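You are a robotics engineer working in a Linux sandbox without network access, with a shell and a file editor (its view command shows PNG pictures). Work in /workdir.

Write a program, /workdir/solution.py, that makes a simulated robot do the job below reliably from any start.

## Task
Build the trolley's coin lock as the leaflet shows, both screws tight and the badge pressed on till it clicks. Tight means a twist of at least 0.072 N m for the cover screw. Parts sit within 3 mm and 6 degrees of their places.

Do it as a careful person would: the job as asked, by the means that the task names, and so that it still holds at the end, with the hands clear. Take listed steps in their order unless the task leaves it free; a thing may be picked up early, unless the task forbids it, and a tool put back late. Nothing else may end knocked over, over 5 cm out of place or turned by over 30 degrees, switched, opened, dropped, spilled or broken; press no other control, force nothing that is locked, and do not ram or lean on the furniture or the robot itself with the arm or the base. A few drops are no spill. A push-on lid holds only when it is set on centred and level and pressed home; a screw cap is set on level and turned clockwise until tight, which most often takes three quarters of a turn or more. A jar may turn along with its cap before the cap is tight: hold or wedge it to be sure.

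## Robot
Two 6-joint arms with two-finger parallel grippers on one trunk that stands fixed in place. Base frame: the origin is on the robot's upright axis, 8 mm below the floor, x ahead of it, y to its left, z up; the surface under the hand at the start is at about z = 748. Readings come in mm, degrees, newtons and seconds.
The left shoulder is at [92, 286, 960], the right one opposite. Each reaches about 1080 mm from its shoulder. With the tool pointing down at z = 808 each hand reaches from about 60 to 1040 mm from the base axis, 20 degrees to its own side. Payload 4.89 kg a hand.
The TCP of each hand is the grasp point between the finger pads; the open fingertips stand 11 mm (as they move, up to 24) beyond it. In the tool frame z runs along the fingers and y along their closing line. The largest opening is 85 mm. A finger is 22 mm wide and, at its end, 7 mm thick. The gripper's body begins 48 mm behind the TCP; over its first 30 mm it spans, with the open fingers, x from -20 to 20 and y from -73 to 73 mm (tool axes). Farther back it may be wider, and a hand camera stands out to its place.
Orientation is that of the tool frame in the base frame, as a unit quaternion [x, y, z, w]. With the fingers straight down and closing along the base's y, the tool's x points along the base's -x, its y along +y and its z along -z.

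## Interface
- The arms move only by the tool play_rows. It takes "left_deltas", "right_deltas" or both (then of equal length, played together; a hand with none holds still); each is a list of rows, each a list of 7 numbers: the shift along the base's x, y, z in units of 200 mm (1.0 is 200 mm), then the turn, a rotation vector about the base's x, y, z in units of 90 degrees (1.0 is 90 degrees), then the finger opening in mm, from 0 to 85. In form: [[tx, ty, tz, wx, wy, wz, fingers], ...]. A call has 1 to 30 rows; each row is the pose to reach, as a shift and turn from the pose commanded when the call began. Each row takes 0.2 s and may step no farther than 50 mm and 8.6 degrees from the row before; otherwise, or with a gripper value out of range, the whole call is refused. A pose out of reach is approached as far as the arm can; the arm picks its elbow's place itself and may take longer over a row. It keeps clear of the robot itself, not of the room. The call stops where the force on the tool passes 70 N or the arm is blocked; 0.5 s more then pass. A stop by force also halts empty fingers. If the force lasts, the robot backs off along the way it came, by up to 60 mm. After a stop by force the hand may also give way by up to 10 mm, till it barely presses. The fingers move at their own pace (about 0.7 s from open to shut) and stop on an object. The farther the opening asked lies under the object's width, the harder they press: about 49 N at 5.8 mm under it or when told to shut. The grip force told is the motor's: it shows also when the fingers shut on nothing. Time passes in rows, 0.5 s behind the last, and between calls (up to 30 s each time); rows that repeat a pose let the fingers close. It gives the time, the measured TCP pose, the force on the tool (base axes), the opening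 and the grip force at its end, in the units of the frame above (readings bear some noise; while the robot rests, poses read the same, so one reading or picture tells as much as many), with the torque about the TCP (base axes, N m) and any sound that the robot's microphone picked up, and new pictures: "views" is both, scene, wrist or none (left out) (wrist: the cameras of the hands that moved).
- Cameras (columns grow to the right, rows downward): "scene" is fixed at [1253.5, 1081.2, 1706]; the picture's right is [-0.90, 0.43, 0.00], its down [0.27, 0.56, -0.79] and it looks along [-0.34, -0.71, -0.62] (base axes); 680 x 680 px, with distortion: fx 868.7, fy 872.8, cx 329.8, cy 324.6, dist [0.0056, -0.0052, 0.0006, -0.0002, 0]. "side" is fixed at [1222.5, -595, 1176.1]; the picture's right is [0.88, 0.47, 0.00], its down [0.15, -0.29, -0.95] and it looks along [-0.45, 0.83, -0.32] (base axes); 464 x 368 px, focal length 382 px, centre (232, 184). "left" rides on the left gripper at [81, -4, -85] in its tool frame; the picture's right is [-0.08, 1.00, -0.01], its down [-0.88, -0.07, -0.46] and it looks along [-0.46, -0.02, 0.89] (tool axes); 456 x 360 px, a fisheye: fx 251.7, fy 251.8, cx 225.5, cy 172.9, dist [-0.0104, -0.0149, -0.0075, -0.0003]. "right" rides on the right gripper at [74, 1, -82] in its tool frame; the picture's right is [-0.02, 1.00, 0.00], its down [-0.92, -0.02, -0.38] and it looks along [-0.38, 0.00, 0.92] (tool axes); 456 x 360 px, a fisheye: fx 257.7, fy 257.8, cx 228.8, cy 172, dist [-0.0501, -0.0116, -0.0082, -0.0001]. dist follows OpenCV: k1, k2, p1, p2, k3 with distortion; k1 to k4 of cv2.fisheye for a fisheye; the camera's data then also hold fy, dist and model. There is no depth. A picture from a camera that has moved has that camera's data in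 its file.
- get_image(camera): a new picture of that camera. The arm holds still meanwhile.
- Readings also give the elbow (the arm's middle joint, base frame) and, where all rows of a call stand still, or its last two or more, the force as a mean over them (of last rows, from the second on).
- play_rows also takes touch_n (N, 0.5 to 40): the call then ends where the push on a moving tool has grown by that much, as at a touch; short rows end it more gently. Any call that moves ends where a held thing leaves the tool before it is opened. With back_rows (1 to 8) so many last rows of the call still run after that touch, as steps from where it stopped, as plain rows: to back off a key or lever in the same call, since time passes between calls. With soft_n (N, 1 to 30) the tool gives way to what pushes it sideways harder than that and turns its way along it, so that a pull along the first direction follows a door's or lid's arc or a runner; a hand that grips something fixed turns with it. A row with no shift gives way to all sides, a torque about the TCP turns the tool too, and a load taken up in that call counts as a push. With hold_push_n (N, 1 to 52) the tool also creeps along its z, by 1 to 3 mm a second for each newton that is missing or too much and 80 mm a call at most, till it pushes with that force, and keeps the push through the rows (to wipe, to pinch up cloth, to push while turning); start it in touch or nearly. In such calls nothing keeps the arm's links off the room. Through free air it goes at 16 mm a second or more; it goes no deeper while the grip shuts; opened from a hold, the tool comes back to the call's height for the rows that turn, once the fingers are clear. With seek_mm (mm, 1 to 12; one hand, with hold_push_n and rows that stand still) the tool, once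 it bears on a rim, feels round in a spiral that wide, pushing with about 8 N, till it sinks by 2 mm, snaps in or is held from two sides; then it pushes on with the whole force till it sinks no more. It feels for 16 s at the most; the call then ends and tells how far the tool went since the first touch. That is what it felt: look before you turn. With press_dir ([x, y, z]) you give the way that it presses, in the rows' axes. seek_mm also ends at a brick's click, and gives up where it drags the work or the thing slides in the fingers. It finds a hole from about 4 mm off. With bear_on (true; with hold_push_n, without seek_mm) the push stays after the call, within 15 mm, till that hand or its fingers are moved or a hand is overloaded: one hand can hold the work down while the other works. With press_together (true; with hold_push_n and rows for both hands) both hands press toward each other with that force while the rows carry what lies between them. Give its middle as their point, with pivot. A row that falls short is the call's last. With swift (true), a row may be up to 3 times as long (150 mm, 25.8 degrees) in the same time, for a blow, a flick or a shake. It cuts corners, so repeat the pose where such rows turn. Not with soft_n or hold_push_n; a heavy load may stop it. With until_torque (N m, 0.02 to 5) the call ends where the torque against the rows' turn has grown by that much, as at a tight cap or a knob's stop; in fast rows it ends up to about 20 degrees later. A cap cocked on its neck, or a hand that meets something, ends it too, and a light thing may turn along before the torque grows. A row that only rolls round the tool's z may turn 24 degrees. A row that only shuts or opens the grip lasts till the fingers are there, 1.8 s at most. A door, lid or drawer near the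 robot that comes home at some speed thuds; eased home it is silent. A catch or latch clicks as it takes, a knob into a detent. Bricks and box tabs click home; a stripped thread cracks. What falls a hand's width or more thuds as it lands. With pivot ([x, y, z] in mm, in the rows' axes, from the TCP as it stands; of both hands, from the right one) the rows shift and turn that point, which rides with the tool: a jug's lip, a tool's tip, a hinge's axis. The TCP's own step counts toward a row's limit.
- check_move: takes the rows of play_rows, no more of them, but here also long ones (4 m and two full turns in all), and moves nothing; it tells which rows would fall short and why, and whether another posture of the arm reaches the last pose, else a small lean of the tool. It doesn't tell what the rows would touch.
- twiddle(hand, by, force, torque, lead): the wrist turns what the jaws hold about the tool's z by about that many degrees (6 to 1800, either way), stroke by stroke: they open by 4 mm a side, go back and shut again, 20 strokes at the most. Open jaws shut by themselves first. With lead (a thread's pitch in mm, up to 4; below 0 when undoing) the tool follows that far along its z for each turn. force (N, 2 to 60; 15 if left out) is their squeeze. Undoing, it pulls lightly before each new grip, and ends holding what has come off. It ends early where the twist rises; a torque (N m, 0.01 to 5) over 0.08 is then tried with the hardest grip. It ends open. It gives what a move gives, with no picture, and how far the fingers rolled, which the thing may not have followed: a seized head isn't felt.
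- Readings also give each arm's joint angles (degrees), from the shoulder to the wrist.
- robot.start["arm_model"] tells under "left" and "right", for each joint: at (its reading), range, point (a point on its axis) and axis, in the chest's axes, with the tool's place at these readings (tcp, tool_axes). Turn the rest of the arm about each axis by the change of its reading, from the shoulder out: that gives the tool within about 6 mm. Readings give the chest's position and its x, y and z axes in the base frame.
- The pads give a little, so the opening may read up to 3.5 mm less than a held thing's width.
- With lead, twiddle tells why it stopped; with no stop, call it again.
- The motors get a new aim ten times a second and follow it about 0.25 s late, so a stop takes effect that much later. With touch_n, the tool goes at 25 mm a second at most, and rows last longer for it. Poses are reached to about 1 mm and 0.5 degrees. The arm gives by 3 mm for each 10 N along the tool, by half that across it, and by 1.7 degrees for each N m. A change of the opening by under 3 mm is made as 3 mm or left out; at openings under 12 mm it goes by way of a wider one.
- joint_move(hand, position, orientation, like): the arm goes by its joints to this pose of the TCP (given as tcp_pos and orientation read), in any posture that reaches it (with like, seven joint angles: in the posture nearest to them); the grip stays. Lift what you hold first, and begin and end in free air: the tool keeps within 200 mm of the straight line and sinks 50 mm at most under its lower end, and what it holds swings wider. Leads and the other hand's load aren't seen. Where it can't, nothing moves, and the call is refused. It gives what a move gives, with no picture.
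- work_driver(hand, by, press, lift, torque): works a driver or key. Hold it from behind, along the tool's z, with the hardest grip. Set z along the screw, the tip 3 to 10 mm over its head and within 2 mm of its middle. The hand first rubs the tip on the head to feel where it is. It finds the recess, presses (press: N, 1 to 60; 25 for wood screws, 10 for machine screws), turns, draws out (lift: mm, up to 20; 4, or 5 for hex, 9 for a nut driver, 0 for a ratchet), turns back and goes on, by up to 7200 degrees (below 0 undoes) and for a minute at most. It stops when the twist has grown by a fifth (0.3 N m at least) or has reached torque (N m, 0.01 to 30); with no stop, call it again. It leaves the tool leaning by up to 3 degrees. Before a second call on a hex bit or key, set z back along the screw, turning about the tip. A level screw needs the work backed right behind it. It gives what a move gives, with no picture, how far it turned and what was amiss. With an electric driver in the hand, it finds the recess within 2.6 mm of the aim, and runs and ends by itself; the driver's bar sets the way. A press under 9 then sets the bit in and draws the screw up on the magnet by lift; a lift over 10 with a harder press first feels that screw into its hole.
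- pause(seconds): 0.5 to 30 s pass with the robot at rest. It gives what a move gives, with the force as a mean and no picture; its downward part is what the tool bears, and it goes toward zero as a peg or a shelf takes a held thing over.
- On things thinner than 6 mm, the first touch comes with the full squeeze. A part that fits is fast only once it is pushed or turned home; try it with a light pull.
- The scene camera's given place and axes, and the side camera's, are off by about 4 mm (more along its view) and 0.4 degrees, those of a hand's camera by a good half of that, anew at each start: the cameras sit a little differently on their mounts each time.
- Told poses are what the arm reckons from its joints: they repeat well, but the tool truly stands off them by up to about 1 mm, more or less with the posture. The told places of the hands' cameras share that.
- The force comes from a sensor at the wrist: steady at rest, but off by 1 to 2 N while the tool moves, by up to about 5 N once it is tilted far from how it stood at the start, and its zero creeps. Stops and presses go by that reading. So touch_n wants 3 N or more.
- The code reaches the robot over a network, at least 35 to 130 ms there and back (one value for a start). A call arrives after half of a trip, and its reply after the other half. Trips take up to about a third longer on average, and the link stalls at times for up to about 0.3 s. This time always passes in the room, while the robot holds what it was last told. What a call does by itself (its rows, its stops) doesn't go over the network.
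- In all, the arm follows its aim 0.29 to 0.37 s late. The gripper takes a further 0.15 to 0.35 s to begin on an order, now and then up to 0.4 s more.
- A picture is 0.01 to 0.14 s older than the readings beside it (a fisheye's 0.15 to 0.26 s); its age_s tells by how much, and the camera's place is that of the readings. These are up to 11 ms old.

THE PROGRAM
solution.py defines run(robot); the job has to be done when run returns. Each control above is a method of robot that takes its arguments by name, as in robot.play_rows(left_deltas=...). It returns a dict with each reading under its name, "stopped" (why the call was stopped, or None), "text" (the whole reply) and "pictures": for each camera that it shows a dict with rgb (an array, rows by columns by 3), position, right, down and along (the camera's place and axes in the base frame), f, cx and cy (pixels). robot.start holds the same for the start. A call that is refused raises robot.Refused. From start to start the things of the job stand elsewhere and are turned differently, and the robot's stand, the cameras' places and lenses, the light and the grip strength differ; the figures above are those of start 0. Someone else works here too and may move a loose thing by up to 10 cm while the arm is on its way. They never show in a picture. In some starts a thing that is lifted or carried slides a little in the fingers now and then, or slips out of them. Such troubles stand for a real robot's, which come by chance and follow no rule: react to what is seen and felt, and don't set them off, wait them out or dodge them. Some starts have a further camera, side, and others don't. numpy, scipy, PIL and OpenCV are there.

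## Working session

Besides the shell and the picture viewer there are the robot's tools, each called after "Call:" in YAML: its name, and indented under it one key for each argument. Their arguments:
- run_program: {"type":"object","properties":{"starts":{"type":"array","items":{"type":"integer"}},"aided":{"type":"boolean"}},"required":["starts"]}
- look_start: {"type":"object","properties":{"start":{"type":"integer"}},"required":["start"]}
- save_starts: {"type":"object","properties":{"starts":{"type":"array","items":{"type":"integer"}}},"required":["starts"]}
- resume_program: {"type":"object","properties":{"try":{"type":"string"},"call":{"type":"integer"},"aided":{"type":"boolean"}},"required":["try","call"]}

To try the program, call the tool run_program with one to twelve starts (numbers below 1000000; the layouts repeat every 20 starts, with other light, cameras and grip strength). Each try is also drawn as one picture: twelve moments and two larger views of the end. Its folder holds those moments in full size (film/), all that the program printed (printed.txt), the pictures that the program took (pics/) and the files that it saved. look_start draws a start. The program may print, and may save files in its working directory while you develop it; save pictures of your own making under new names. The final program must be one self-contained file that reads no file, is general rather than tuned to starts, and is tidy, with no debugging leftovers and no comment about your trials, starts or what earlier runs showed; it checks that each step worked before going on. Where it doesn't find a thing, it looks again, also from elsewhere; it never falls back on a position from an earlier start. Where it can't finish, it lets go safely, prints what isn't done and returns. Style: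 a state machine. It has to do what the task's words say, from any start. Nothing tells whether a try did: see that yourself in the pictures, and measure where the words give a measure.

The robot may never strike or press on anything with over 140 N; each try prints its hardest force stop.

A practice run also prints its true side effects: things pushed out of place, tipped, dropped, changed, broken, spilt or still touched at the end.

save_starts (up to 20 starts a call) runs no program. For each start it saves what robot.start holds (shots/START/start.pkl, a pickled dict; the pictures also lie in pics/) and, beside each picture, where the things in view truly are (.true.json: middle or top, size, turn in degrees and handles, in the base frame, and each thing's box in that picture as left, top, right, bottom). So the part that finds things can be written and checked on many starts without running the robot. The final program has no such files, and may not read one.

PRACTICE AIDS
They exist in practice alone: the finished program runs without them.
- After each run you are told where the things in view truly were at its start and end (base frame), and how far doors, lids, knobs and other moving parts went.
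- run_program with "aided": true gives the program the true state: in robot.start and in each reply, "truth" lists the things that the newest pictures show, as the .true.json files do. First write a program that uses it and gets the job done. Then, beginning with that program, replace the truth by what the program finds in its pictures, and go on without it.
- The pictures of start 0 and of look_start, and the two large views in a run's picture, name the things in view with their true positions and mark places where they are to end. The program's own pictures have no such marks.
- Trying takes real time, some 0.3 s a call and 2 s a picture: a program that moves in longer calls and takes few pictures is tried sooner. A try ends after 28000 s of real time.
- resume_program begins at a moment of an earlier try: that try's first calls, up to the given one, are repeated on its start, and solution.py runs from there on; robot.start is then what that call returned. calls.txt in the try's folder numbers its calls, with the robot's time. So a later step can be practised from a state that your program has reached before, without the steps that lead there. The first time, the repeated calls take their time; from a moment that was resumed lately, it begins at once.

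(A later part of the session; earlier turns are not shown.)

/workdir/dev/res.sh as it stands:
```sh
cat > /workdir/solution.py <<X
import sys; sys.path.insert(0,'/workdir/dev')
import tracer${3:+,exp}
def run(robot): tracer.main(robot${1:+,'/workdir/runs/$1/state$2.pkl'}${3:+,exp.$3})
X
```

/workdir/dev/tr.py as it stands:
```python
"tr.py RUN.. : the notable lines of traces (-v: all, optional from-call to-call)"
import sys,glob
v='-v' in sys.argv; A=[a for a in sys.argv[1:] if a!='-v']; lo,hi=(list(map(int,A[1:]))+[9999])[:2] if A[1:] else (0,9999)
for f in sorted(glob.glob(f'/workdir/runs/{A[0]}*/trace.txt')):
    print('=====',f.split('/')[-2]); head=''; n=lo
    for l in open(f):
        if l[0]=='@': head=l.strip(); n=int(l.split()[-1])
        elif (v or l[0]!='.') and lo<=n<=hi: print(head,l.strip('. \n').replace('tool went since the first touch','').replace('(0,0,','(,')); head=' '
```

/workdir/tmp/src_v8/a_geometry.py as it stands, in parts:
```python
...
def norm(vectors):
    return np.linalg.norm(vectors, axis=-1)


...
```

Call:
run_program:
  starts: [1000,1001,1002,1003,1004,1005,1006,1007,1008,1009]

```text
start 1000: the program ran to its end; ended at 868 s after 390 calls; force stops 0; side effects: none; picture: runs/051_start1000/film.png
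truly, at the start (base frame, mm): coin drawer middle [959.0, 123.0, 755.0], turned 57.0 degrees; locking slide middle [974.0, 72.0, 755.0], turned 84.0 degrees; chain anchor middle [937.0, -58.0, 755.0], turned 61.0 degrees; pawl buffer middle [827.0, 401.0, 759.0], turned 100.0 degrees; pawl middle [882.0, 110.0, 753.0], turned 105.0 degrees; pawl buffer middle [819.0, 445.0, 759.0], turned 100.0 degrees; pawl middle [724.0, 0.0, 753.0], turned 93.0 degrees; guide plate middle [834.0, -32.0, 753.0], turned 130.0 degrees; lock cover middle [695.0, 397.0, 762.0], turned 112.0 degrees; cover screw middle [844.0, 313.0, 767.0], turned 100.0 degrees; cover screw middle [835.0, 357.0, 767.0], turned 100.0 degrees; coin badge middle [912.0, 429.0, 753.0], turned 130.0 degrees; leaflet middle [561.0, -4.0, 886.0], turned 105.0 degrees; electric cross screwdriver middle [659.0, 490.0, 907.0], turned 100.0 degrees; way bar (green end pushed in: it drives in; red: o middle [664.0, 490.0, 856.0], slid to 5.0 (shut -5.0, open 5.0); cross screwdriver middle [642.0, 573.0, 849.0], turned 100.0 degrees
truly, at the end (base frame, mm): coin drawer middle [798.0, 192.0, 810.0], turned 100.0 degrees; locking slide middle [744.0, 182.0, 810.0], turned 100.0 degrees; chain anchor middle [700.0, 174.0, 810.0], turned 100.0 degrees; pawl middle [744.0, 169.0, 813.0], turned 101.0 degrees; guide plate middle [742.0, 181.0, 823.0], turned 100.0 degrees; lock cover middle [756.0, 185.0, 822.0], turned 100.0 degrees; cover screw middle [768.0, 207.0, 820.0], turned -1.0 degrees; cover screw middle [776.0, 168.0, 820.0], turned -6.0 degrees; coin badge middle [730.0, 180.0, 838.0], turned 100.0 degrees; electric cross screwdriver middle [661.0, 489.0, 907.0], turned 100.0 degrees; cross screwdriver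 middle [642.0, 573.0, 849.0], turned 100.0 degrees; way bar (green end pushed in: it drives in; red: o middle [665.0, 490.0, 856.0], slid to 5.0 (shut -5.0, open 5.0); stock carton middle [585.0, -382.0, 803.0], turned 100.0 degrees; electric cross screwdriver shaft middle [659.0, 489.0, 803.0], turned to -3883.0 degrees (shut 0.0, open 360.0); stock carton middle [455.0, 620.0, 791.0], turned 121.0 degrees
truly, parts that move: way bar (green end pushed in: it drives in; red: o slides from -5 (shut) to 5 (open) mm: 5 at the start, 5 to 5 on the way, 5 at the end; electric cross screwdriver shaft turns from 0 (shut) to 360 (open) degrees: 0 at the start, -3883 to 0 on the way, -3883 at the end

start 1001: the program ran to its end; ended at 1349 s after 595 calls; force stops 0; side effects: none; picture: runs/051_start1001/film.png
truly, at the start (base frame, mm): coin drawer middle [894.0, 43.0, 742.0], turned 69.0 degrees; locking slide middle [816.0, 45.0, 742.0], turned -47.0 degrees; chain anchor middle [1014.0, -37.0, 742.0], turned 74.0 degrees; pawl buffer middle [840.0, 408.0, 746.0], turned 102.0 degrees; pawl middle [937.0, -61.0, 740.0], turned -80.0 degrees; pawl buffer middle [830.0, 452.0, 746.0], turned 102.0 degrees; pawl middle [824.0, -67.0, 740.0], turned 94.0 degrees; guide plate middle [780.0, -149.0, 740.0], turned 124.0 degrees; lock cover middle [618.0, 386.0, 749.0], turned 104.0 degrees; cover screw middle [858.0, 320.0, 755.0], turned 102.0 degrees; cover screw middle [849.0, 364.0, 755.0], turned 102.0 degrees; coin badge middle [941.0, 494.0, 740.0], turned 131.0 degrees; electric cross screwdriver middle [670.0, 492.0, 894.0], turned 102.0 degrees; way bar (green end pushed in: it drives in; red: o middle [674.0, 493.0, 843.0],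 slid to 5.0 (shut -5.0, open 5.0); stock carton middle [681.0, -355.0, 789.0], turned 154.0 degrees; cross screwdriver middle [650.0, 575.0, 836.0], turned 102.0 degrees
truly, at the end (base frame, mm): coin drawer middle [816.0, 198.0, 797.0], turned 102.0 degrees; locking slide middle [761.0, 187.0, 797.0], turned -78.0 degrees; chain anchor middle [719.0, 178.0, 797.0], turned 102.0 degrees; pawl buffer middle [746.0, 206.0, 798.0], turned 177.0 degrees; pawl middle [763.0, 174.0, 800.0], turned 106.0 degrees; pawl buffer middle [755.0, 164.0, 798.0], turned -177.0 degrees; pawl middle [758.0, 199.0, 800.0], turned 101.0 degrees; guide plate middle [760.0, 186.0, 810.0], turned 103.0 degrees; lock cover middle [773.0, 189.0, 809.0], turned 102.0 degrees; cover screw middle [786.0, 213.0, 807.0], turned -3.0 degrees; cover screw middle [794.0, 173.0, 807.0], turned 48.0 degrees; coin badge middle [747.0, 184.0, 825.0], turned 102.0 degrees; electric cross screwdriver middle [670.0, 493.0, 894.0], turned 102.0 degrees; cross screwdriver middle [650.0, 575.0, 836.0], turned 102.0 degrees; way bar (green end pushed in: it drives in; red: o middle [674.0, 494.0, 843.0], slid to 5.0 (shut -5.0, open 5.0); electric cross screwdriver shaft middle [669.0, 492.0, 790.0], turned to -3828.4 degrees (shut 0.0, open 360.0)
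truly, parts that move: way bar (green end pushed in: it drives in; red: o slides from -5 (shut) to 5 (open) mm: 5 at the start, 5 to 5 on the way, 5 at the end; electric cross screwdriver shaft turns from 0 (shut) to 360 (open) degrees: 0 at the start, -3828.4 to 0 on the way, -3828.4 at the end
Trouble: the pawl wasn't gripped
Trouble: what the right hand held slipped out
Trouble: the cover screw doesn't sit in its place

start 1002: the program ran to its end; ended at 879 s after 356 calls; force stops 0; side effects: none; picture: runs/051_start1002/film.png
truly, at the start (base frame, mm): coin drawer middle [884.0, 202.0, 739.0], turned 73.0 degrees; locking slide middle [801.0, -5.0, 739.0], turned -63.0 degrees; chain anchor middle [889.0, -154.0, 739.0], turned 115.0 degrees; pawl buffer middle [799.0, 437.0, 743.0], turned 104.0 degrees; pawl middle [843.0, 100.0, 737.0], turned 122.0 degrees; pawl buffer middle [788.0, 481.0, 743.0], turned 104.0 degrees; pawl middle [728.0, 54.0, 737.0], turned 81.0 degrees; guide plate middle [893.0, -37.0, 737.0], turned 137.0 degrees; lock cover middle [669.0, 401.0, 745.0], turned 114.0 degrees; cover screw middle [820.0, 350.0, 751.0], turned 104.0 degrees; cover screw middle [810.0, 393.0, 751.0], turned 104.0 degrees; coin badge middle [843.0, 515.0, 737.0], turned 69.0 degrees; electric cross screwdriver middle [626.0, 516.0, 891.0], turned 104.0 degrees; cross screwdriver middle [604.0, 598.0, 833.0], turned 104.0 degrees; way bar (green end pushed in: it drives in; red: o middle [631.0, 517.0, 840.0], slid to 5.0 (shut -5.0, open 5.0); electric cross screwdriver shaft middle [626.0, 516.0, 787.0], turned to 0.0 degrees (shut 0.0, open 360.0)
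truly, at the end (base frame, mm): coin drawer middle [781.0, 227.0, 794.0], turned 103.0 degrees; locking slide middle [728.0, 214.0, 794.0], turned -77.0 degrees; chain anchor middle [685.0, 203.0, 794.0], turned 104.0 degrees; pawl buffer middle [711.0, 232.0, 795.0], turned -180.0 degrees; pawl middle [729.0, 201.0, 797.0], turned 104.0 degrees; pawl buffer middle [721.0, 191.0, 795.0], turned 178.0 degrees; guide plate middle [725.0, 213.0, 807.0], turned 104.0 degrees; lock cover middle [739.0, 217.0, 805.0], turned 104.0 degrees; cover screw middle [751.0, 240.0, 804.0], turned -19.0 degrees; cover screw middle [760.0, 201.0, 804.0], turned -15.0 degrees; coin badge middle [714.0, 211.0, 822.0], turned 104.0 degrees; electric cross screwdriver middle [623.0, 516.0, 891.0], turned 104.0 degrees; way bar (green end pushed in: it drives in; red: o middle [629.0, 517.0, 840.0], slid to 5.0 (shut -5.0, open 5.0); cross screwdriver middle [604.0, 598.0, 833.0], turned 104.0 degrees; electric cross screwdriver shaft middle [625.0, 516.0, 787.0], turned to -3892.3 degrees (shut 0.0, open 360.0); stock carton middle [644.0, -315.0, 785.0], turned 142.0 degrees
truly, parts that move: way bar (green end pushed in: it drives in; red: o slides from -5 (shut) to 5 (open) mm: 5 at the start, 5 to 5 on the way, 5 at the end; electric cross screwdriver shaft turns from 0 (shut) to 360 (open) degrees: 0 at the start, -3892.3 to 0 on the way, -3892.3 at the end

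start 1003: the program ran to its end; ended at 895 s after 397 calls; force stops 0; side effects: none; picture: runs/051_start1003/film.png
truly, at the start (base frame, mm): coin drawer middle [1004.0, -11.0, 755.0], turned 117.0 degrees; locking slide middle [896.0, -157.0, 755.0], turned 60.0 degrees; chain anchor middle [988.0, -202.0, 755.0], turned 72.0 degrees; pawl buffer middle [892.0, 238.0, 758.0], turned 91.0 degrees; pawl middle [790.0, -108.0, 752.0], turned 105.0 degrees; pawl buffer middle [891.0, 283.0, 758.0], turned 91.0 degrees; pawl middle [861.0, -214.0, 752.0], turned 72.0 degrees; guide plate middle [799.0, -317.0, 752.0], turned 74.0 degrees; lock cover middle [649.0, 248.0, 761.0], turned 96.0 degrees; cover screw middle [894.0, 148.0, 767.0], turned 91.0 degrees; cover screw middle [893.0, 193.0, 767.0], turned 91.0 degrees; coin badge middle [976.0, 346.0, 753.0], turned 70.0 degrees; stock carton middle [556.0, -428.0, 801.0], turned 37.0 degrees; electric cross screwdriver middle [741.0, 353.0, 906.0], turned 91.0 degrees; leaflet middle [594.0, -50.0, 884.0], turned 100.0 degrees; way bar (green end pushed in: it drives in; red: o middle [745.0, 353.0, 856.0], slid to 5.0 (shut -5.0, open 5.0)
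truly, at the end (base frame, mm): coin drawer middle [829.0, 36.0, 810.0], turned 91.0 degrees; locking slide middle [774.0, 35.0, 810.0], turned 91.0 degrees; chain anchor middle [729.0, 35.0, 810.0], turned 91.0 degrees; pawl buffer middle [761.0, 57.0, 810.0], turned 16.0 degrees; pawl middle [771.0, 48.0, 812.0], turned 91.0 degrees; guide plate middle [772.0, 36.0, 823.0], turned 91.0 degrees; lock cover middle [786.0, 36.0, 821.0], turned 91.0 degrees; cover screw middle [802.0, 56.0, 819.0], turned -13.0 degrees; cover screw middle [803.0, 16.0, 819.0], turned -18.0 degrees; coin badge middle [760.0, 35.0, 837.0], turned 91.0 degrees; electric cross screwdriver middle [737.0, 353.0, 906.0], turned 91.0 degrees; stock carton middle [556.0, -428.0, 801.0], turned 37.0 degrees; stock carton middle [550.0, 486.0, 786.0], turned 116.0 degrees; cross screwdriver middle [737.0, 438.0, 848.0], turned 91.0 degrees; way bar (green end pushed in: it drives in; red: o middle [743.0, 353.0, 856.0], slid to 5.0 (shut -5.0, open 5.0); electric cross screwdriver shaft middle [739.0, 353.0, 802.0], turned to -3895.3 degrees (shut 0.0, open 360.0)
truly, parts that move: way bar (green end pushed in: it drives in; red: o slides from -5 (shut) to 5 (open) mm: 5 at the start, 5 to 5 on the way, 5 at the end; electric cross screwdriver shaft turns from 0 (shut) to 360 (open) degrees: 0 at the start, -3895.3 to 0 on the way, -3895.3 at the end

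start 1004: the program ran to its end; ended at 1090 s after 458 calls; force stops 0; side effects: none; picture: runs/051_start1004/film.png
truly, at the start (base frame, mm): coin drawer middle [767.0, -278.0, 743.0], turned 69.0 degrees; locking slide middle [825.0, -218.0, 743.0], turned 89.0 degrees; chain anchor middle [866.0, -395.0, 743.0], turned 113.0 degrees; pawl buffer middle [922.0, 145.0, 747.0], turned 84.0 degrees; pawl middle [770.0, -235.0, 741.0], turned 71.0 degrees; pawl buffer middle [927.0, 190.0, 747.0], turned 84.0 degrees; pawl middle [890.0, -172.0, 741.0], turned 114.0 degrees; guide plate middle [862.0, -300.0, 741.0], turned 130.0 degrees; lock cover middle [747.0, 190.0, 749.0], turned 51.0 degrees; cover screw middle [912.0, 56.0, 755.0], turned 84.0 degrees; cover screw middle [917.0, 100.0, 755.0], turned 84.0 degrees; coin badge middle [1022.0, 233.0, 741.0], turned 85.0 degrees; electric cross screwdriver middle [787.0, 278.0, 895.0], turned 84.0 degrees; leaflet middle [584.0, -163.0, 862.0], turned 85.0 degrees; way bar (green end pushed in: it drives in; red: o middle [792.0, 278.0, 844.0], slid to 5.0 (shut -5.0, open 5.0); cross screwdriver middle [794.0, 363.0, 837.0], turned 84.0 degrees
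truly, at the end (base frame, mm): coin drawer middle [834.0, -46.0, 798.0], turned 84.0 degrees; locking slide middle [779.0, -40.0, 798.0], turned -97.0 degrees; chain anchor middle [735.0, -35.0, 798.0], turned 84.0 degrees; pawl middle [778.0, -27.0, 801.0], turned 84.0 degrees; pawl middle [776.0, -52.0, 801.0], turned 83.0 degrees; guide plate middle [777.0, -40.0, 811.0], turned 84.0 degrees; lock cover middle [791.0, -42.0, 809.0], turned 83.0 degrees; cover screw middle [810.0, -24.0, 807.0], turned -16.0 degrees; cover screw middle [805.0, -63.0, 807.0], turned -90.0 degrees; coin badge middle [765.0, -38.0, 826.0], turned 83.0 degrees; stock carton middle [500.0, -533.0, 791.0], turned 82.0 degrees; stock carton middle [582.0, 483.0, 779.0], turned 99.0 degrees; electric cross screwdriver middle [788.0, 278.0, 895.0], turned 84.0 degrees; cross screwdriver middle [794.0, 363.0, 837.0], turned 84.0 degrees; leaflet middle [584.0, -163.0, 862.0], turned 85.0 degrees
truly, parts that move: way bar (green end pushed in: it drives in; red: o slides from -5 (shut) to 5 (open) mm: 5 at the start, 5 to 5 on the way, 5 at the end; electric cross screwdriver shaft turns from 0 (shut) to 360 (open) degrees: 0 at the start, -3877 to 0 on the way, -3877 at the end
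Trouble: what the right hand held slipped out
Trouble: what the left hand held slipped out

start 1005: the program ran to its end; ended at 915 s after 398 calls; force stops 0; side effects: none; picture: runs/051_start1005/film.png
truly, at the start (base frame, mm): coin drawer middle [871.0, -27.0, 752.0], turned 51.0 degrees; locking slide middle [662.0, -147.0, 752.0], turned -112.0 degrees; chain anchor middle [827.0, 471.0, 752.0], turned -156.0 degrees; pawl buffer middle [834.0, 369.0, 756.0], turned 99.0 degrees; pawl middle [796.0, -17.0, 750.0], turned 56.0 degrees; pawl buffer middle [827.0, 414.0, 756.0], turned 99.0 degrees; pawl middle [850.0, 59.0, 750.0], turned -71.0 degrees; guide plate middle [912.0, -224.0, 750.0], turned 79.0 degrees; lock cover middle [718.0, 354.0, 759.0], turned 102.0 degrees; cover screw middle [848.0, 281.0, 765.0], turned 99.0 degrees; cover screw middle [841.0, 325.0, 765.0], turned 99.0 degrees; coin badge middle [771.0, -88.0, 750.0], turned -174.0 degrees; electric cross screwdriver middle [668.0, 461.0, 904.0], turned 99.0 degrees; cross screwdriver middle [652.0, 545.0, 846.0], turned 99.0 degrees; way bar (green end pushed in: it drives in; red: o middle [672.0, 462.0, 853.0], slid to 5.0 (shut -5.0, open 5.0); electric cross screwdriver shaft middle [667.0, 461.0, 800.0], turned to 0.0 degrees (shut 0.0, open 360.0)
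truly, at the end (base frame, mm): coin drawer middle [801.0, 161.0, 807.0], turned 99.0 degrees; locking slide middle [746.0, 152.0, 807.0], turned 99.0 degrees; chain anchor middle [702.0, 145.0, 807.0], turned 99.0 degrees; pawl middle [742.0, 164.0, 810.0], turned 100.0 degrees; pawl middle [746.0, 140.0, 810.0], turned 99.0 degrees; guide plate middle [744.0, 152.0, 820.0], turned 99.0 degrees; lock cover middle [758.0, 154.0, 819.0], turned 99.0 degrees; cover screw middle [771.0, 177.0, 817.0], turned -10.0 degrees; cover screw middle [778.0, 137.0, 817.0], turned -5.0 degrees; coin badge middle [733.0, 150.0, 835.0], turned 99.0 degrees; electric cross screwdriver middle [669.0, 461.0, 904.0], turned 99.0 degrees; cross screwdriver middle [652.0, 545.0, 846.0], turned 99.0 degrees; way bar (green end pushed in: it drives in; red: o middle [673.0, 461.0, 853.0], slid to 5.0 (shut -5.0, open 5.0); stock carton middle [623.0, -366.0, 802.0], turned 146.0 degrees; electric cross screwdriver shaft middle [667.0, 461.0, 800.0], turned to -3881.9 degrees (shut 0.0, open 360.0); stock carton middle [442.0, 604.0, 783.0], turned 76.0 degrees
truly, parts that move: way bar (green end pushed in: it drives in; red: o slides from -5 (shut) to 5 (open) mm: 5 at the start, 5 to 5 on the way, 5 at the end; electric cross screwdriver shaft turns from 0 (shut) to 360 (open) degrees: 0 at the start, -3881.9 to 0 on the way, -3881.9 at the end
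Trouble: what the right hand held slipped out
Trouble: the lock cover wasn't gripped

start 1006: the program ran to its end; ended at 911 s after 391 calls; force stops 0; side effects: none; picture: runs/051_start1006/film.png
truly, at the start (base frame, mm): coin drawer middle [976.0, -20.0, 752.0], turned 100.0 degrees; locking slide middle [988.0, -81.0, 752.0], turned 95.0 degrees; chain anchor middle [889.0, -151.0, 752.0], turned 101.0 degrees; pawl buffer middle [883.0, 292.0, 755.0], turned 93.0 degrees; pawl middle [792.0, -95.0, 749.0], turned 114.0 degrees; pawl buffer middle [881.0, 337.0, 755.0], turned 93.0 degrees; pawl middle [886.0, -192.0, 749.0], turned 89.0 degrees; guide plate middle [818.0, -187.0, 749.0], turned 115.0 degrees; lock cover middle [642.0, 224.0, 758.0], turned 114.0 degrees; cover screw middle [889.0, 202.0, 764.0], turned 93.0 degrees; cover screw middle [886.0, 247.0, 764.0], turned 93.0 degrees; coin badge middle [870.0, 390.0, 750.0], turned 74.0 degrees; electric cross screwdriver middle [728.0, 401.0, 903.0], turned 93.0 degrees; way bar (green end pushed in: it drives in; red: o middle [733.0, 401.0, 853.0], slid to 5.0 (shut -5.0, open 5.0); cross screwdriver middle [721.0, 486.0, 845.0], turned 93.0 degrees; electric cross screwdriver shaft middle [727.0, 401.0, 799.0], turned to 0.0 degrees (shut 0.0, open 360.0)
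truly, at the end (base frame, mm): coin drawer middle [828.0, 89.0, 807.0], turned 93.0 degrees; locking slide middle [773.0, 85.0, 807.0], turned 93.0 degrees; chain anchor middle [729.0, 83.0, 807.0], turned 94.0 degrees; pawl middle [771.0, 98.0, 809.0], turned 93.0 degrees; pawl middle [771.0, 73.0, 809.0], turned 93.0 degrees; guide plate middle [771.0, 85.0, 820.0], turned 93.0 degrees; lock cover middle [785.0, 87.0, 818.0], turned 93.0 degrees; cover screw middle [801.0, 107.0, 816.0], turned -27.0 degrees; cover screw middle [803.0, 67.0, 816.0], turned -27.0 degrees; coin badge middle [759.0, 85.0, 834.0], turned 93.0 degrees; electric cross screwdriver middle [729.0, 399.0, 903.0], turned 94.0 degrees; stock carton middle [567.0, -445.0, 798.0], turned 84.0 degrees; cross screwdriver middle [721.0, 486.0, 845.0], turned 93.0 degrees; stock carton middle [490.0, 555.0, 786.0], turned 98.0 degrees; way bar (green end pushed in: it drives in; red: o middle [733.0, 400.0, 853.0], slid to 5.0 (shut -5.0, open 5.0); electric cross screwdriver shaft middle [727.0, 401.0, 799.0], turned to -3903.7 degrees (shut 0.0, open 360.0)
truly, parts that move: way bar (green end pushed in: it drives in; red: o slides from -5 (shut) to 5 (open) mm: 5 at the start, 5 to 5 on the way, 5 at the end; electric cross screwdriver shaft turns from 0 (shut) to 360 (open) degrees: 0 at the start, -3903.7 to 0 on the way, -3903.7 at the end

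start 1007: the program ran to its end; ended at 861 s after 384 calls; force stops 0; side effects: none; picture: runs/051_start1007/film.png
truly, at the start (base frame, mm): coin drawer middle [726.0, -245.0, 738.0], turned 89.0 degrees; locking slide middle [799.0, -302.0, 738.0], turned 92.0 degrees; chain anchor middle [950.0, -333.0, 738.0], turned 67.0 degrees; pawl buffer middle [896.0, 143.0, 741.0], turned 85.0 degrees; pawl middle [817.0, -180.0, 736.0], turned 98.0 degrees; pawl buffer middle [899.0, 188.0, 741.0], turned 85.0 degrees; pawl middle [748.0, -191.0, 736.0], turned 109.0 degrees; guide plate middle [753.0, -377.0, 735.0], turned 75.0 degrees; lock cover middle [731.0, 169.0, 744.0], turned 77.0 degrees; cover screw middle [888.0, 53.0, 750.0], turned 85.0 degrees; cover screw middle [892.0, 98.0, 750.0], turned 85.0 degrees; coin badge middle [1021.0, 196.0, 736.0], turned 95.0 degrees; electric cross screwdriver middle [757.0, 272.0, 889.0], turned 85.0 degrees; way bar (green end pushed in: it drives in; red: o middle [761.0, 272.0, 839.0], slid to 5.0 (shut -5.0, open 5.0); electric cross screwdriver shaft middle [756.0, 272.0, 786.0], turned to 0.0 degrees (shut 0.0, open 360.0); cross screwdriver middle [761.0, 357.0, 831.0], turned 85.0 degrees
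truly, at the end (base frame, mm): coin drawer middle [813.0, -51.0, 793.0], turned 85.0 degrees; locking slide middle [758.0, -47.0, 793.0], turned -95.0 degrees; chain anchor middle [714.0, -43.0, 793.0], turned 85.0 degrees; pawl buffer middle [744.0, -67.0, 793.0], turned 146.0 degrees; pawl middle [757.0, -34.0, 796.0], turned 86.0 degrees; pawl buffer middle [748.0, -25.0, 793.0], turned 160.0 degrees; guide plate middle [756.0, -47.0, 806.0], turned 85.0 degrees; lock cover middle [769.0, -47.0, 804.0], turned 85.0 degrees; cover screw middle [785.0, -69.0, 802.0], turned -97.0 degrees; cover screw middle [788.0, -29.0, 802.0], turned -38.0 degrees; coin badge middle [743.0, -45.0, 821.0], turned 86.0 degrees; stock carton middle [448.0, -551.0, 784.0], turned 90.0 degrees; stock carton middle [570.0, 484.0, 769.0], turned 60.0 degrees; electric cross screwdriver middle [757.0, 270.0, 889.0], turned 86.0 degrees; cross screwdriver middle [761.0, 357.0, 831.0], turned 85.0 degrees; way bar (green end pushed in: it drives in; red: o middle [762.0, 271.0, 839.0], slid to 5.0 (shut -5.0, open 5.0)
truly, parts that move: way bar (green end pushed in: it drives in; red: o slides from -5 (shut) to 5 (open) mm: 5 at the start, 5 to 5 on the way, 5 at the end; electric cross screwdriver shaft turns from 0 (shut) to 360 (open) degrees: 0 at the start, -3883.7 to 0 on the way, -3883.7 at the end

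start 1008: the program ran to its end; ended at 816 s after 371 calls; force stops 0; side effects: none; picture: runs/051_start1008/film.png
truly, at the start (base frame, mm): coin drawer middle [824.0, 50.0, 755.0], turned 113.0 degrees; locking slide middle [853.0, 556.0, 755.0], turned 170.0 degrees; chain anchor middle [919.0, -63.0, 755.0], turned 129.0 degrees; pawl buffer middle [816.0, 421.0, 758.0], turned 85.0 degrees; pawl middle [741.0, 53.0, 753.0], turned 103.0 degrees; pawl buffer middle [805.0, 465.0, 758.0], turned 104.0 degrees; pawl middle [875.0, 116.0, 753.0], turned 73.0 degrees; guide plate middle [939.0, 16.0, 752.0], turned 83.0 degrees; lock cover middle [686.0, 370.0, 761.0], turned 105.0 degrees; cover screw middle [838.0, 334.0, 767.0], turned 104.0 degrees; cover screw middle [827.0, 378.0, 767.0], turned 104.0 degrees; coin badge middle [787.0, -36.0, 753.0], turned 28.0 degrees; electric cross screwdriver middle [643.0, 499.0, 906.0], turned 104.0 degrees; way bar (green end pushed in: it drives in; red: o middle [647.0, 500.0, 856.0], slid to 5.0 (shut -5.0, open 5.0); cross screwdriver middle [620.0, 581.0, 848.0], turned 104.0 degrees; electric cross screwdriver shaft middle [642.0, 499.0, 803.0], turned to 0.0 degrees (shut 0.0, open 360.0)
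truly, at the end (base frame, mm): coin drawer middle [800.0, 211.0, 810.0], turned 104.0 degrees; locking slide middle [746.0, 197.0, 810.0], turned 104.0 degrees; chain anchor middle [703.0, 187.0, 810.0], turned 104.0 degrees; pawl buffer middle [729.0, 215.0, 810.0], turned 160.0 degrees; pawl buffer middle [739.0, 174.0, 810.0], turned 179.0 degrees; pawl middle [741.0, 209.0, 813.0], turned 105.0 degrees; guide plate middle [743.0, 197.0, 823.0], turned 104.0 degrees; lock cover middle [757.0, 201.0, 821.0], turned 104.0 degrees; cover screw middle [769.0, 224.0, 819.0], turned -2.0 degrees; cover screw middle [779.0, 185.0, 819.0], turned -20.0 degrees; coin badge middle [732.0, 194.0, 838.0], turned 104.0 degrees; electric cross screwdriver middle [644.0, 498.0, 906.0], turned 104.0 degrees; cross screwdriver middle [620.0, 581.0, 848.0], turned 104.0 degrees; way bar (green end pushed in: it drives in; red: o middle [648.0, 499.0, 856.0], slid to 5.0 (shut -5.0, open 5.0); electric cross screwdriver shaft middle [642.0, 499.0, 803.0], turned to -3896.5 degrees (shut 0.0, open 360.0); stock carton middle [643.0, -318.0, 802.0], turned 87.0 degrees
truly, parts that move: way bar (green end pushed in: it drives in; red: o slides from -5 (shut) to 5 (open) mm: 5 at the start, 5 to 5 on the way, 5 at the end; electric cross screwdriver shaft turns from 0 (shut) to 360 (open) degrees: 0 at the start, -3896.5 to 0 on the way, -3896.5 at the end
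Trouble: the pawl wasn't gripped

start 1009: the program ran to its end; ended at 840 s after 364 calls; force stops 0; side effects: none; picture: runs/051_start1009/film.png
truly, at the start (base frame, mm): coin drawer middle [910.0, -215.0, 756.0], turned 78.0 degrees; locking slide middle [824.0, -133.0, 756.0], turned -54.0 degrees; chain anchor middle [836.0, -327.0, 756.0], turned 83.0 degrees; pawl buffer middle [891.0, 228.0, 759.0], turned 90.0 degrees; pawl middle [887.0, -278.0, 753.0], turned -62.0 degrees; pawl buffer middle [891.0, 273.0, 759.0], turned 90.0 degrees; pawl middle [705.0, -168.0, 753.0], turned 83.0 degrees; guide plate middle [975.0, 346.0, 753.0], turned 117.0 degrees; lock cover middle [744.0, 206.0, 762.0], turned 82.0 degrees; cover screw middle [892.0, 138.0, 768.0], turned 90.0 degrees; cover screw middle [892.0, 183.0, 768.0], turned 90.0 degrees; coin badge middle [793.0, -265.0, 754.0], turned -157.0 degrees; electric cross screwdriver middle [741.0, 345.0, 907.0], turned 90.0 degrees; way bar (green end pushed in: it drives in; red: o middle [746.0, 345.0, 857.0], slid to 5.0 (shut -5.0, open 5.0); cross screwdriver middle [738.0, 430.0, 849.0], turned 90.0 degrees; electric cross screwdriver shaft middle [741.0, 345.0, 803.0], turned to 0.0 degrees (shut 0.0, open 360.0)
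truly, at the end (base frame, mm): coin drawer middle [826.0, 28.0, 811.0], turned 90.0 degrees; locking slide middle [770.0, 27.0, 811.0], turned -89.0 degrees; chain anchor middle [726.0, 27.0, 811.0], turned 90.0 degrees; pawl middle [769.0, 40.0, 813.0], turned 91.0 degrees; pawl middle [769.0, 15.0, 813.0], turned 90.0 degrees; guide plate middle [769.0, 28.0, 824.0], turned 91.0 degrees; lock cover middle [782.0, 27.0, 822.0], turned 91.0 degrees; cover screw middle [800.0, 48.0, 820.0], turned -9.0 degrees; cover screw middle [800.0, 8.0, 820.0], turned -31.0 degrees; coin badge middle [756.0, 27.0, 838.0], turned 91.0 degrees; stock carton middle [560.0, -481.0, 807.0], turned 135.0 degrees; electric cross screwdriver middle [743.0, 345.0, 907.0], turned 91.0 degrees; cross screwdriver middle [738.0, 430.0, 849.0], turned 90.0 degrees; stock carton middle [550.0, 525.0, 785.0], turned 62.0 degrees; way bar (green end pushed in: it drives in; red: o middle [747.0, 345.0, 857.0], slid to 5.0 (shut -5.0, open 5.0); electric cross screwdriver shaft middle [741.0, 345.0, 803.0], turned to -3817.1 degrees (shut 0.0, open 360.0)
truly, parts that move: way bar (green end pushed in: it drives in; red: o slides from -5 (shut) to 5 (open) mm: 5 at the start, 5 to 5 on the way, 5 at the end; electric cross screwdriver shaft turns from 0 (shut) to 360 (open) degrees: 0 at the start, -3817.1 to 0 on the way, -3817.1 at the end
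Trouble: what the right hand held slipped out
```

```bash
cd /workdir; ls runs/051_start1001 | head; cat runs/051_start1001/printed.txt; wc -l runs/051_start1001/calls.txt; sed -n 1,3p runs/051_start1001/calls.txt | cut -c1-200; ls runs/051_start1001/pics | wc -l
```

```text
calls.txt
film
film.png
pics
printed.txt
solution.py
Trouble: the pawl wasn't gripped
Trouble: what the right hand held slipped out
Trouble: the cover screw doesn't sit in its place
595 runs/051_start1001/calls.txt
1 0.1 s get_image
2 0.1 s get_image
3 2.1 s play_rows
360
```

View /workdir/runs/051_start1001/film.png

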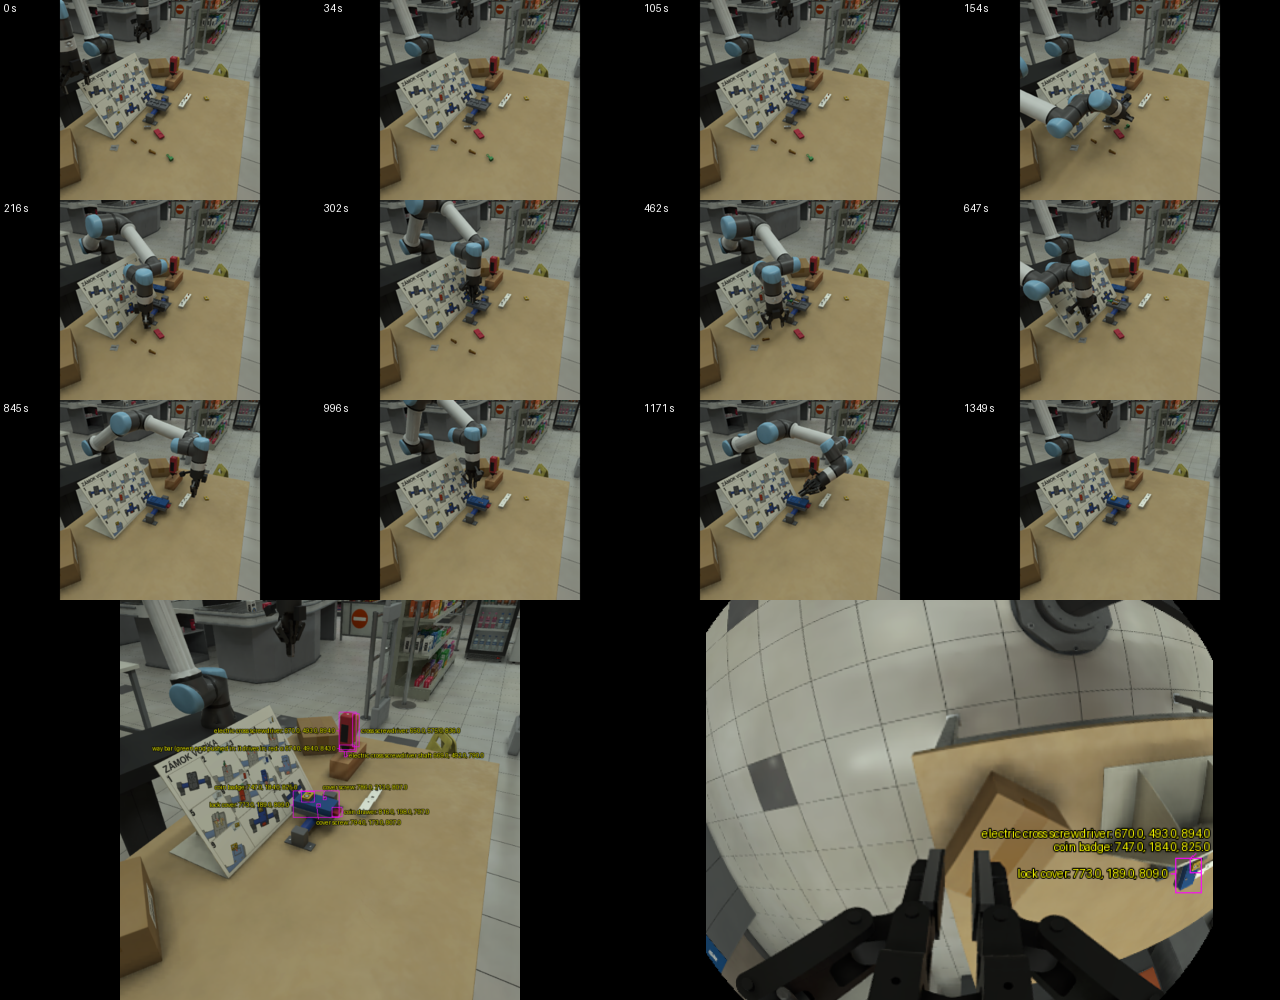

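```bash
cd /workdir && cat > dev/endchk.py <<'E'
"reads lines 'start: name x y z yaw; ...' (as told after a run) and compares with the finished lock"
import sys,re,numpy as np
REF=dict(drawer=[(43.8,0,-11.3)],slide=[(-12,0,-11.3)],anchor=[(-56,0,-11.3)],buffer=[(-24,21.2,-10.8),(-24,-21.2,-10.8)],pawl=[(-14,12.5,-8.5),(-14,-12.5,-8.5)],plate=[(-14,0,1.7)],cover=[(0,0,0)],screw=[(17,20,-2),(17,-20,-2)],badge=[(-26,0,16.5)])
for l in sys.stdin:
    s,r=l.split(':'); P=[(w[0],np.array(w[1:],float)) for w in map(str.split,r.split(';'))]
    c=next(v for n,v in P if n=='cover'); a=np.radians(c[3]-90); R=np.array([[np.cos(a),np.sin(a),0],[-np.sin(a),np.cos(a),0],[0,0,1]])
    d=[(min(np.linalg.norm(R@(v[:3]-c[:3])-q) for q in REF[n]),n) for n,v in P]
    t=[(abs((v[3]-c[3]+m/2)%m-m/2),n) for n,v in P if n not in('buffer','screw') for m in [180 if n=='slide' else 360]]
    print(s,len(P),'parts told; worst %.1f mm (%s)'%max(d),'%.0f deg (%s)'%max(t))
E
python dev/endchk.py <<'E'
1000: drawer 798 192 810 100; slide 744 182 810 100; anchor 700 174 810 100; pawl 744 169 813 101; plate 742 181 823 100; cover 756 185 822 100; screw 768 207 820 0; screw 776 168 820 0; badge 730 180 838 100
1001: drawer 816 198 797 102; slide 761 187 797 -78; anchor 719 178 797 102; buffer 746 206 798 0; pawl 763 174 800 106; buffer 755 164 798 0; pawl 758 199 800 101; plate 760 186 810 103; cover 773 189 809 102; screw 786 213 807 0; screw 794 173 807 0; badge 747 184 825 102
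1002: drawer 781 227 794 103; slide 728 214 794 -77; anchor 685 203 794 104; buffer 711 232 795 0; pawl 729 201 797 104; buffer 721 191 795 0; plate 725 213 807 104; cover 739 217 805 104; screw 751 240 804 0; screw 760 201 804 0; badge 714 211 822 104
1003: drawer 829 36 810 91; slide 774 35 810 91; anchor 729 35 810 91; buffer 761 57 810 0; pawl 771 48 812 91; plate 772 36 823 91; cover 786 36 821 91; screw 802 56 819 0; screw 803 16 819 0; badge 760 35 837 91
1004: drawer 834 -46 798 84; slide 779 -40 798 -97; anchor 735 -35 798 84; pawl 778 -27 801 84; pawl 776 -52 801 83; plate 777 -40 811 84; cover 791 -42 809 83; screw 810 -24 807 0; screw 805 -63 807 0; badge 765 -38 826 83
1005: drawer 801 161 807 99; slide 746 152 807 99; anchor 702 145 807 99; pawl 742 164 810 100; pawl 746 140 810 99; plate 744 152 820 99; cover 758 154 819 99; screw 771 177 817 0; screw 778 137 817 0; badge 733 150 835 99
1006: drawer 828 89 807 93; slide 773 85 807 93; anchor 729 83 807 94; pawl 771 98 809 93; pawl 771 73 809 93; plate 771 85 820 93; cover 785 87 818 93; screw 801 107 816 0; screw 803 67 816 0; badge 759 85 834 93
1007: drawer 813 -51 793 85; slide 758 -47 793 -95; anchor 714 -43 793 85; buffer 744 -67 793 0; pawl 757 -34 796 86; buffer 748 -25 793 0; plate 756 -47 806 85; cover 769 -47 804 85; screw 785 -69 802 0; screw 788 -29 802 0; badge 743 -45 821 86
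1008: drawer 800 211 810 104; slide 746 197 810 104; anchor 703 187 810 104; buffer 729 215 810 0; buffer 739 174 810 0; pawl 741 209 813 105; plate 743 197 823 104; cover 757 201 821 104; screw 769 224 819 0; screw 779 185 819 0; badge 732 194 838 104
1009: drawer 826 28 811 90; slide 770 27 811 -89; anchor 726 27 811 90; pawl 769 40 813 91; pawl 769 15 813 90; plate 769 28 824 91; cover 782 27 822 91; screw 800 48 820 0; screw 800 8 820 0; badge 756 27 838 91
E
grep -h "wasn't gripped" runs/04[34]_*/trace.txt runs/039*/trace.txt | sort | uniq -c; sh dev/res.sh
```

```text
1000 9 parts told; worst 1.7 mm (plate) 1 deg (pawl)
1001 12 parts told; worst 1.5 mm (buffer) 4 deg (pawl)
1002 11 parts told; worst 1.3 mm (screw) 1 deg (slide)
1003 10 parts told; worst 1.1 mm (drawer) 0 deg (slide)
1004 10 parts told; worst 1.5 mm (drawer) 1 deg (plate)
1005 10 parts told; worst 1.0 mm (anchor) 1 deg (pawl)
1006 10 parts told; worst 1.4 mm (slide) 1 deg (anchor)
1007 11 parts told; worst 1.6 mm (buffer) 1 deg (pawl)
1008 11 parts told; worst 1.3 mm (slide) 1 deg (pawl)
1009 10 parts told; worst 1.6 mm (plate) 1 deg (pawl)
      1   TROUBLE the coin drawer wasn't gripped
      2   TROUBLE the guide plate wasn't gripped
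      1   TROUBLE the lock cover wasn't gripped
      1   TROUBLE the pawl wasn't gripped
```

Call:
run_program:
  starts: [1001,1008]
  aided: true

```text
start 1001: the program ran to its end; ended at 1588 s after 694 calls; force stops 0; side effects: none; picture: runs/052_start1001/film.png
truly, at the start (base frame, mm): coin drawer middle [894.0, 43.0, 742.0], turned 69.0 degrees; locking slide middle [816.0, 45.0, 742.0], turned -47.0 degrees; chain anchor middle [1014.0, -37.0, 742.0], turned 74.0 degrees; pawl buffer middle [840.0, 408.0, 746.0], turned 102.0 degrees; pawl middle [937.0, -61.0, 740.0], turned -80.0 degrees; pawl buffer middle [830.0, 452.0, 746.0], turned 102.0 degrees; pawl middle [824.0, -67.0, 740.0], turned 94.0 degrees; guide plate middle [780.0, -149.0, 740.0], turned 124.0 degrees; lock cover middle [618.0, 386.0, 749.0], turned 104.0 degrees; cover screw middle [858.0, 320.0, 755.0], turned 102.0 degrees; cover screw middle [849.0, 364.0, 755.0], turned 102.0 degrees; coin badge middle [941.0, 494.0, 740.0], turned 131.0 degrees; electric cross screwdriver middle [670.0, 492.0, 894.0], turned 102.0 degrees; way bar (green end pushed in: it drives in; red: o middle [674.0, 493.0, 843.0], slid to 5.0 (shut -5.0, open 5.0); stock carton middle [681.0, -355.0, 789.0], turned 154.0 degrees; cross screwdriver middle [650.0, 575.0, 836.0], turned 102.0 degrees
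truly, at the end (base frame, mm): coin drawer middle [816.0, 199.0, 797.0], turned 102.0 degrees; locking slide middle [761.0, 187.0, 797.0], turned -78.0 degrees; chain anchor middle [718.0, 178.0, 797.0], turned 102.0 degrees; pawl buffer middle [745.0, 205.0, 798.0], turned -84.0 degrees; pawl middle [757.0, 199.0, 800.0], turned 103.0 degrees; pawl buffer middle [754.0, 164.0, 798.0], turned 27.0 degrees; pawl middle [763.0, 174.0, 800.0], turned 103.0 degrees; guide plate middle [760.0, 186.0, 810.0], turned 102.0 degrees; lock cover middle [773.0, 189.0, 809.0], turned 102.0 degrees; cover screw middle [786.0, 213.0, 807.0], turned -21.0 degrees; cover screw middle [794.0, 173.0, 807.0], turned -14.0 degrees; coin badge middle [748.0, 184.0, 825.0], turned 102.0 degrees; electric cross screwdriver middle [670.0, 492.0, 894.0], turned 102.0 degrees; cross screwdriver middle [650.0, 575.0, 836.0], turned 102.0 degrees; way bar (green end pushed in: it drives in; red: o middle [675.0, 493.0, 843.0], slid to 5.0 (shut -5.0, open 5.0); electric cross screwdriver shaft middle [669.0, 492.0, 790.0], turned to -3890.9 degrees (shut 0.0, open 360.0)
truly, parts that move: way bar (green end pushed in: it drives in; red: o slides from -5 (shut) to 5 (open) mm: 5 at the start, 5 to 5 on the way, 5 at the end; electric cross screwdriver shaft turns from 0 (shut) to 360 (open) degrees: 0 at the start, -3890.9 to 0 on the way, -3890.9 at the end
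Trouble: what the left hand held slipped out
Trouble: what the left hand held slipped out
Trouble: what the left hand held slipped out
Trouble: what the left hand held slipped out
Trouble: what the left hand held slipped out

start 1008: the program ran to its end; ended at 802 s after 353 calls; force stops 0; side effects: none; picture: runs/052_start1008/film.png
truly, at the start (base frame, mm): coin drawer middle [824.0, 50.0, 755.0], turned 113.0 degrees; locking slide middle [853.0, 556.0, 755.0], turned 170.0 degrees; chain anchor middle [919.0, -63.0, 755.0], turned 129.0 degrees; pawl buffer middle [816.0, 421.0, 758.0], turned 85.0 degrees; pawl middle [741.0, 53.0, 753.0], turned 103.0 degrees; pawl buffer middle [805.0, 465.0, 758.0], turned 104.0 degrees; pawl middle [875.0, 116.0, 753.0], turned 73.0 degrees; guide plate middle [939.0, 16.0, 752.0], turned 83.0 degrees; lock cover middle [686.0, 370.0, 761.0], turned 105.0 degrees; cover screw middle [838.0, 334.0, 767.0], turned 104.0 degrees; cover screw middle [827.0, 378.0, 767.0], turned 104.0 degrees; coin badge middle [787.0, -36.0, 753.0], turned 28.0 degrees; electric cross screwdriver middle [643.0, 499.0, 906.0], turned 104.0 degrees; way bar (green end pushed in: it drives in; red: o middle [647.0, 500.0, 856.0], slid to 5.0 (shut -5.0, open 5.0); cross screwdriver middle [620.0, 581.0, 848.0], turned 104.0 degrees; electric cross screwdriver shaft middle [642.0, 499.0, 803.0], turned to 0.0 degrees (shut 0.0, open 360.0)
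truly, at the end (base frame, mm): coin drawer middle [800.0, 211.0, 810.0], turned 104.0 degrees; locking slide middle [746.0, 197.0, 810.0], turned -76.0 degrees; chain anchor middle [703.0, 187.0, 810.0], turned 104.0 degrees; pawl buffer middle [729.0, 215.0, 810.0], turned 159.0 degrees; pawl buffer middle [740.0, 174.0, 810.0], turned 179.0 degrees; pawl middle [741.0, 209.0, 813.0], turned 104.0 degrees; guide plate middle [744.0, 196.0, 823.0], turned 105.0 degrees; lock cover middle [757.0, 201.0, 821.0], turned 104.0 degrees; cover screw middle [769.0, 224.0, 819.0], turned 5.0 degrees; cover screw middle [779.0, 185.0, 819.0], turned -16.0 degrees; coin badge middle [732.0, 194.0, 838.0], turned 104.0 degrees; electric cross screwdriver middle [643.0, 498.0, 906.0], turned 104.0 degrees; cross screwdriver middle [620.0, 581.0, 848.0], turned 104.0 degrees; way bar (green end pushed in: it drives in; red: o middle [648.0, 500.0, 856.0], slid to 5.0 (shut -5.0, open 5.0); electric cross screwdriver shaft middle [642.0, 499.0, 803.0], turned to -3909.9 degrees (shut 0.0, open 360.0); stock carton middle [643.0, -318.0, 802.0], turned 87.0 degrees
truly, parts that move: way bar (green end pushed in: it drives in; red: o slides from -5 (shut) to 5 (open) mm: 5 at the start, 5 to 5 on the way, 5 at the end; electric cross screwdriver shaft turns from 0 (shut) to 360 (open) degrees: 0 at the start, -3909.9 to 0 on the way, -3909.9 at the end
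```

```bash
cd /workdir && cp tmp/solution_v9.py solution.py; python dev/tr.py 052_start1001 | grep -v "^  rummage" | cut -c1-125 | head -50; for f in $(grep -l "wasn't gripped" runs/04[34]_*/trace.txt runs/039*/trace.txt); do echo $f; grep -B1 -A3 "wasn't gripped" $f | grep -v "^@\|TROUBLE" | cut -c1-110; done
```

```text
===== 052_start1001
@approach anchor 38 take right cost 95 [1017  -39  763   -4   -3  -42] (0, 0, 9) w 16.1/16 F 37.1 closer 0
@seat buffer 108 > heard: thud
  > stopped in row 13 (left hand): the held thing left the tool
  TROUBLE what the left hand held slipped out
@seek_part buffer 109 rummage [33, 34, 35] 0.58@[790 267 739]/90 0.32@[791 267 739]/91 0.27@[793 265 743]/0 true(-0.4,0,-0.2)
@approach buffer 125 drag left -65 85.0 [753 259 777 101  -5  29] (54.0,-9.1)
@look_again buffer 135 #43 confirm pawl buffer 0.00 GONE (0,1.5,-1.7)
@seek_part buffer 138 rummage [44, 45, 46] 0.54@[813 258 739]/90 0.08@[815 256 743]/0 0.01@[735 276 789]/84 true(-0.4,0.6,-0.
@approach buffer 162 drag left -90 0 [812 263 765  80   0   0] (84.6,-6.6)
@look_again buffer 173 #58 confirm pawl buffer 0.00 GONE (0,-1.7,-1.8)
@seek_part buffer 175 rummage [59, 60, 61] 0.60@[835 257 739]/90 0.10@[835 254 743]/0 0.02@[829 382 743]/0 true(-0.5,0,0.1)y0
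@approach buffer 199 take left cost 101 [ 836  259  761 -151   -3    5] (0, 0, 8) w 16.1/16 F 36.1 closer 0
@set_down buffer 210 > stopped in row 7 (left hand): the held thing left the tool
  TROUBLE what the left hand held slipped out
@seek_part buffer 212 rummage [73, 74, 75] 0.58@[876 383 739]/90 0.14@[867 378 757]/12 0.08@[874 382 743]/1 true(0,-0.4,-0.2)
@approach buffer 228 take left cost 92 [ 881  386  760 -155    0    0] (0, 0, 13.5) w 8.1/8 F 54.8 closer 0
@set_down buffer 239 #83 load 0.28  (,1.4)(0.2,-5.9,0) true(0.2,-0.5,0.6)y-2t90
@approach pawl 326 #104 confirm pawl 0.12 GONE (-2.8,-0.5,0)(,-1.6)
@seek_part pawl 332 rummage [105, 106, 107] 0.77@[767 -62 740]/1 0.35@[767 -65 740]/90 0.35@[767 -65 739]/90 true(-0.3,-0.2,0
@seat cover 474 > heard: thud
  > stopped in row 8 (left hand): the held thing left the tool
  TROUBLE what the left hand held slipped out
@seek_part cover 475 rummage [142, 143, 144] 0.74@[684 403 749]/1 0.33@[684 403 746]/179 0.03@[687 412 793]/93 true(-0.5,-0.7
@approach cover 491 take left cost 76 [640 400 760  15   3 -12] (-42, 0, 15) w 58.3/58 F 42.2 closer 0
@set_down cover 501 > heard: thud
  > stopped in row 15 (left hand): the held thing left the tool
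  TROUBLE what the left hand held slipped out
@seek_part cover 502 rummage [152, 153, 154] 0.80@[737 406 749]/1 0.30@[737 406 746]/179 0.08@[752 411 749]/1 true(0.2,-0.2,0
@seat cover 551 > stopped in row 6 (left hand): the held thing left the tool
  TROUBLE what the left hand held slipped out
@seek_part cover 552 rummage [167, 168, 169] 0.75@[578 406 748]/0 0.34@[578 406 746]/180 0.01@[603 376 794]/93 true(-0.1,0.2,
@seat cover 582 #178 housing 0.44 (,0)
@inspect cover 589 #180 housing 0.48 (,0)
@seat screw 602 lower (0.1,-0.3,25.1) F (0.1,-0.2,0.3)
@finish  691 END calls 694 pics 202 t 1588 real 1575
runs/043_start130/trace.txt
  take right cost 0 [ 871 -226  770  -29    0    0] (5, 0, 11.5) w 20.7/28 F 0.1 closer 0
  rummage [54, 55, 56] 0.81@[ 919 -276  747]/1 0.47@[ 919 -276  751]/178 0.02@[ 910 -284  753]/90 true(1.3,-0.
runs/043_start144/trace.txt
  take left cost 35 [780 164 758 -39   0   0] (42, 0, 15) w 69.6/58 F 0.1 closer 0
  rummage [67, 68, 69] 0.80@[747 190 749]/0 0.28@[747 190 747]/178 0.05@[714 199 794]/91 true(0.1,-0.2,0.2)y-0
runs/043_start146/trace.txt
  take right cost 0 [ 815 -187  773 -154    0    0] (-15, 0, 7) w 0.0/2 F 0.0 closer 0
  rummage [53, 54, 55] 0.87@[ 795 -250  749]/1 0.38@[ 796 -250  748]/147 0.28@[ 791 -243  762]/51 true(0.8,-1.
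runs/044_start159/trace.txt
  take left cost 55 [975 215 764 -85 -18  -2] (-18, 0, 6.5) w 10.4/7 F 0.1 closer 0
  rummage [54, 55, 56] 0.76@[975 209 740]/1 0.26@[974 208 741]/91 0.14@[971 186 741]/1 true(0.7,-1.6,0.7)y-0t0
runs/039_start128/trace.txt
  take left cost 16 [ 936   18  778 -187   -2  -15] (-15, 0, 7) w 14.1/2 F 0.1 closer 0
    > the left upper arm leant on something, up to 36 N
```

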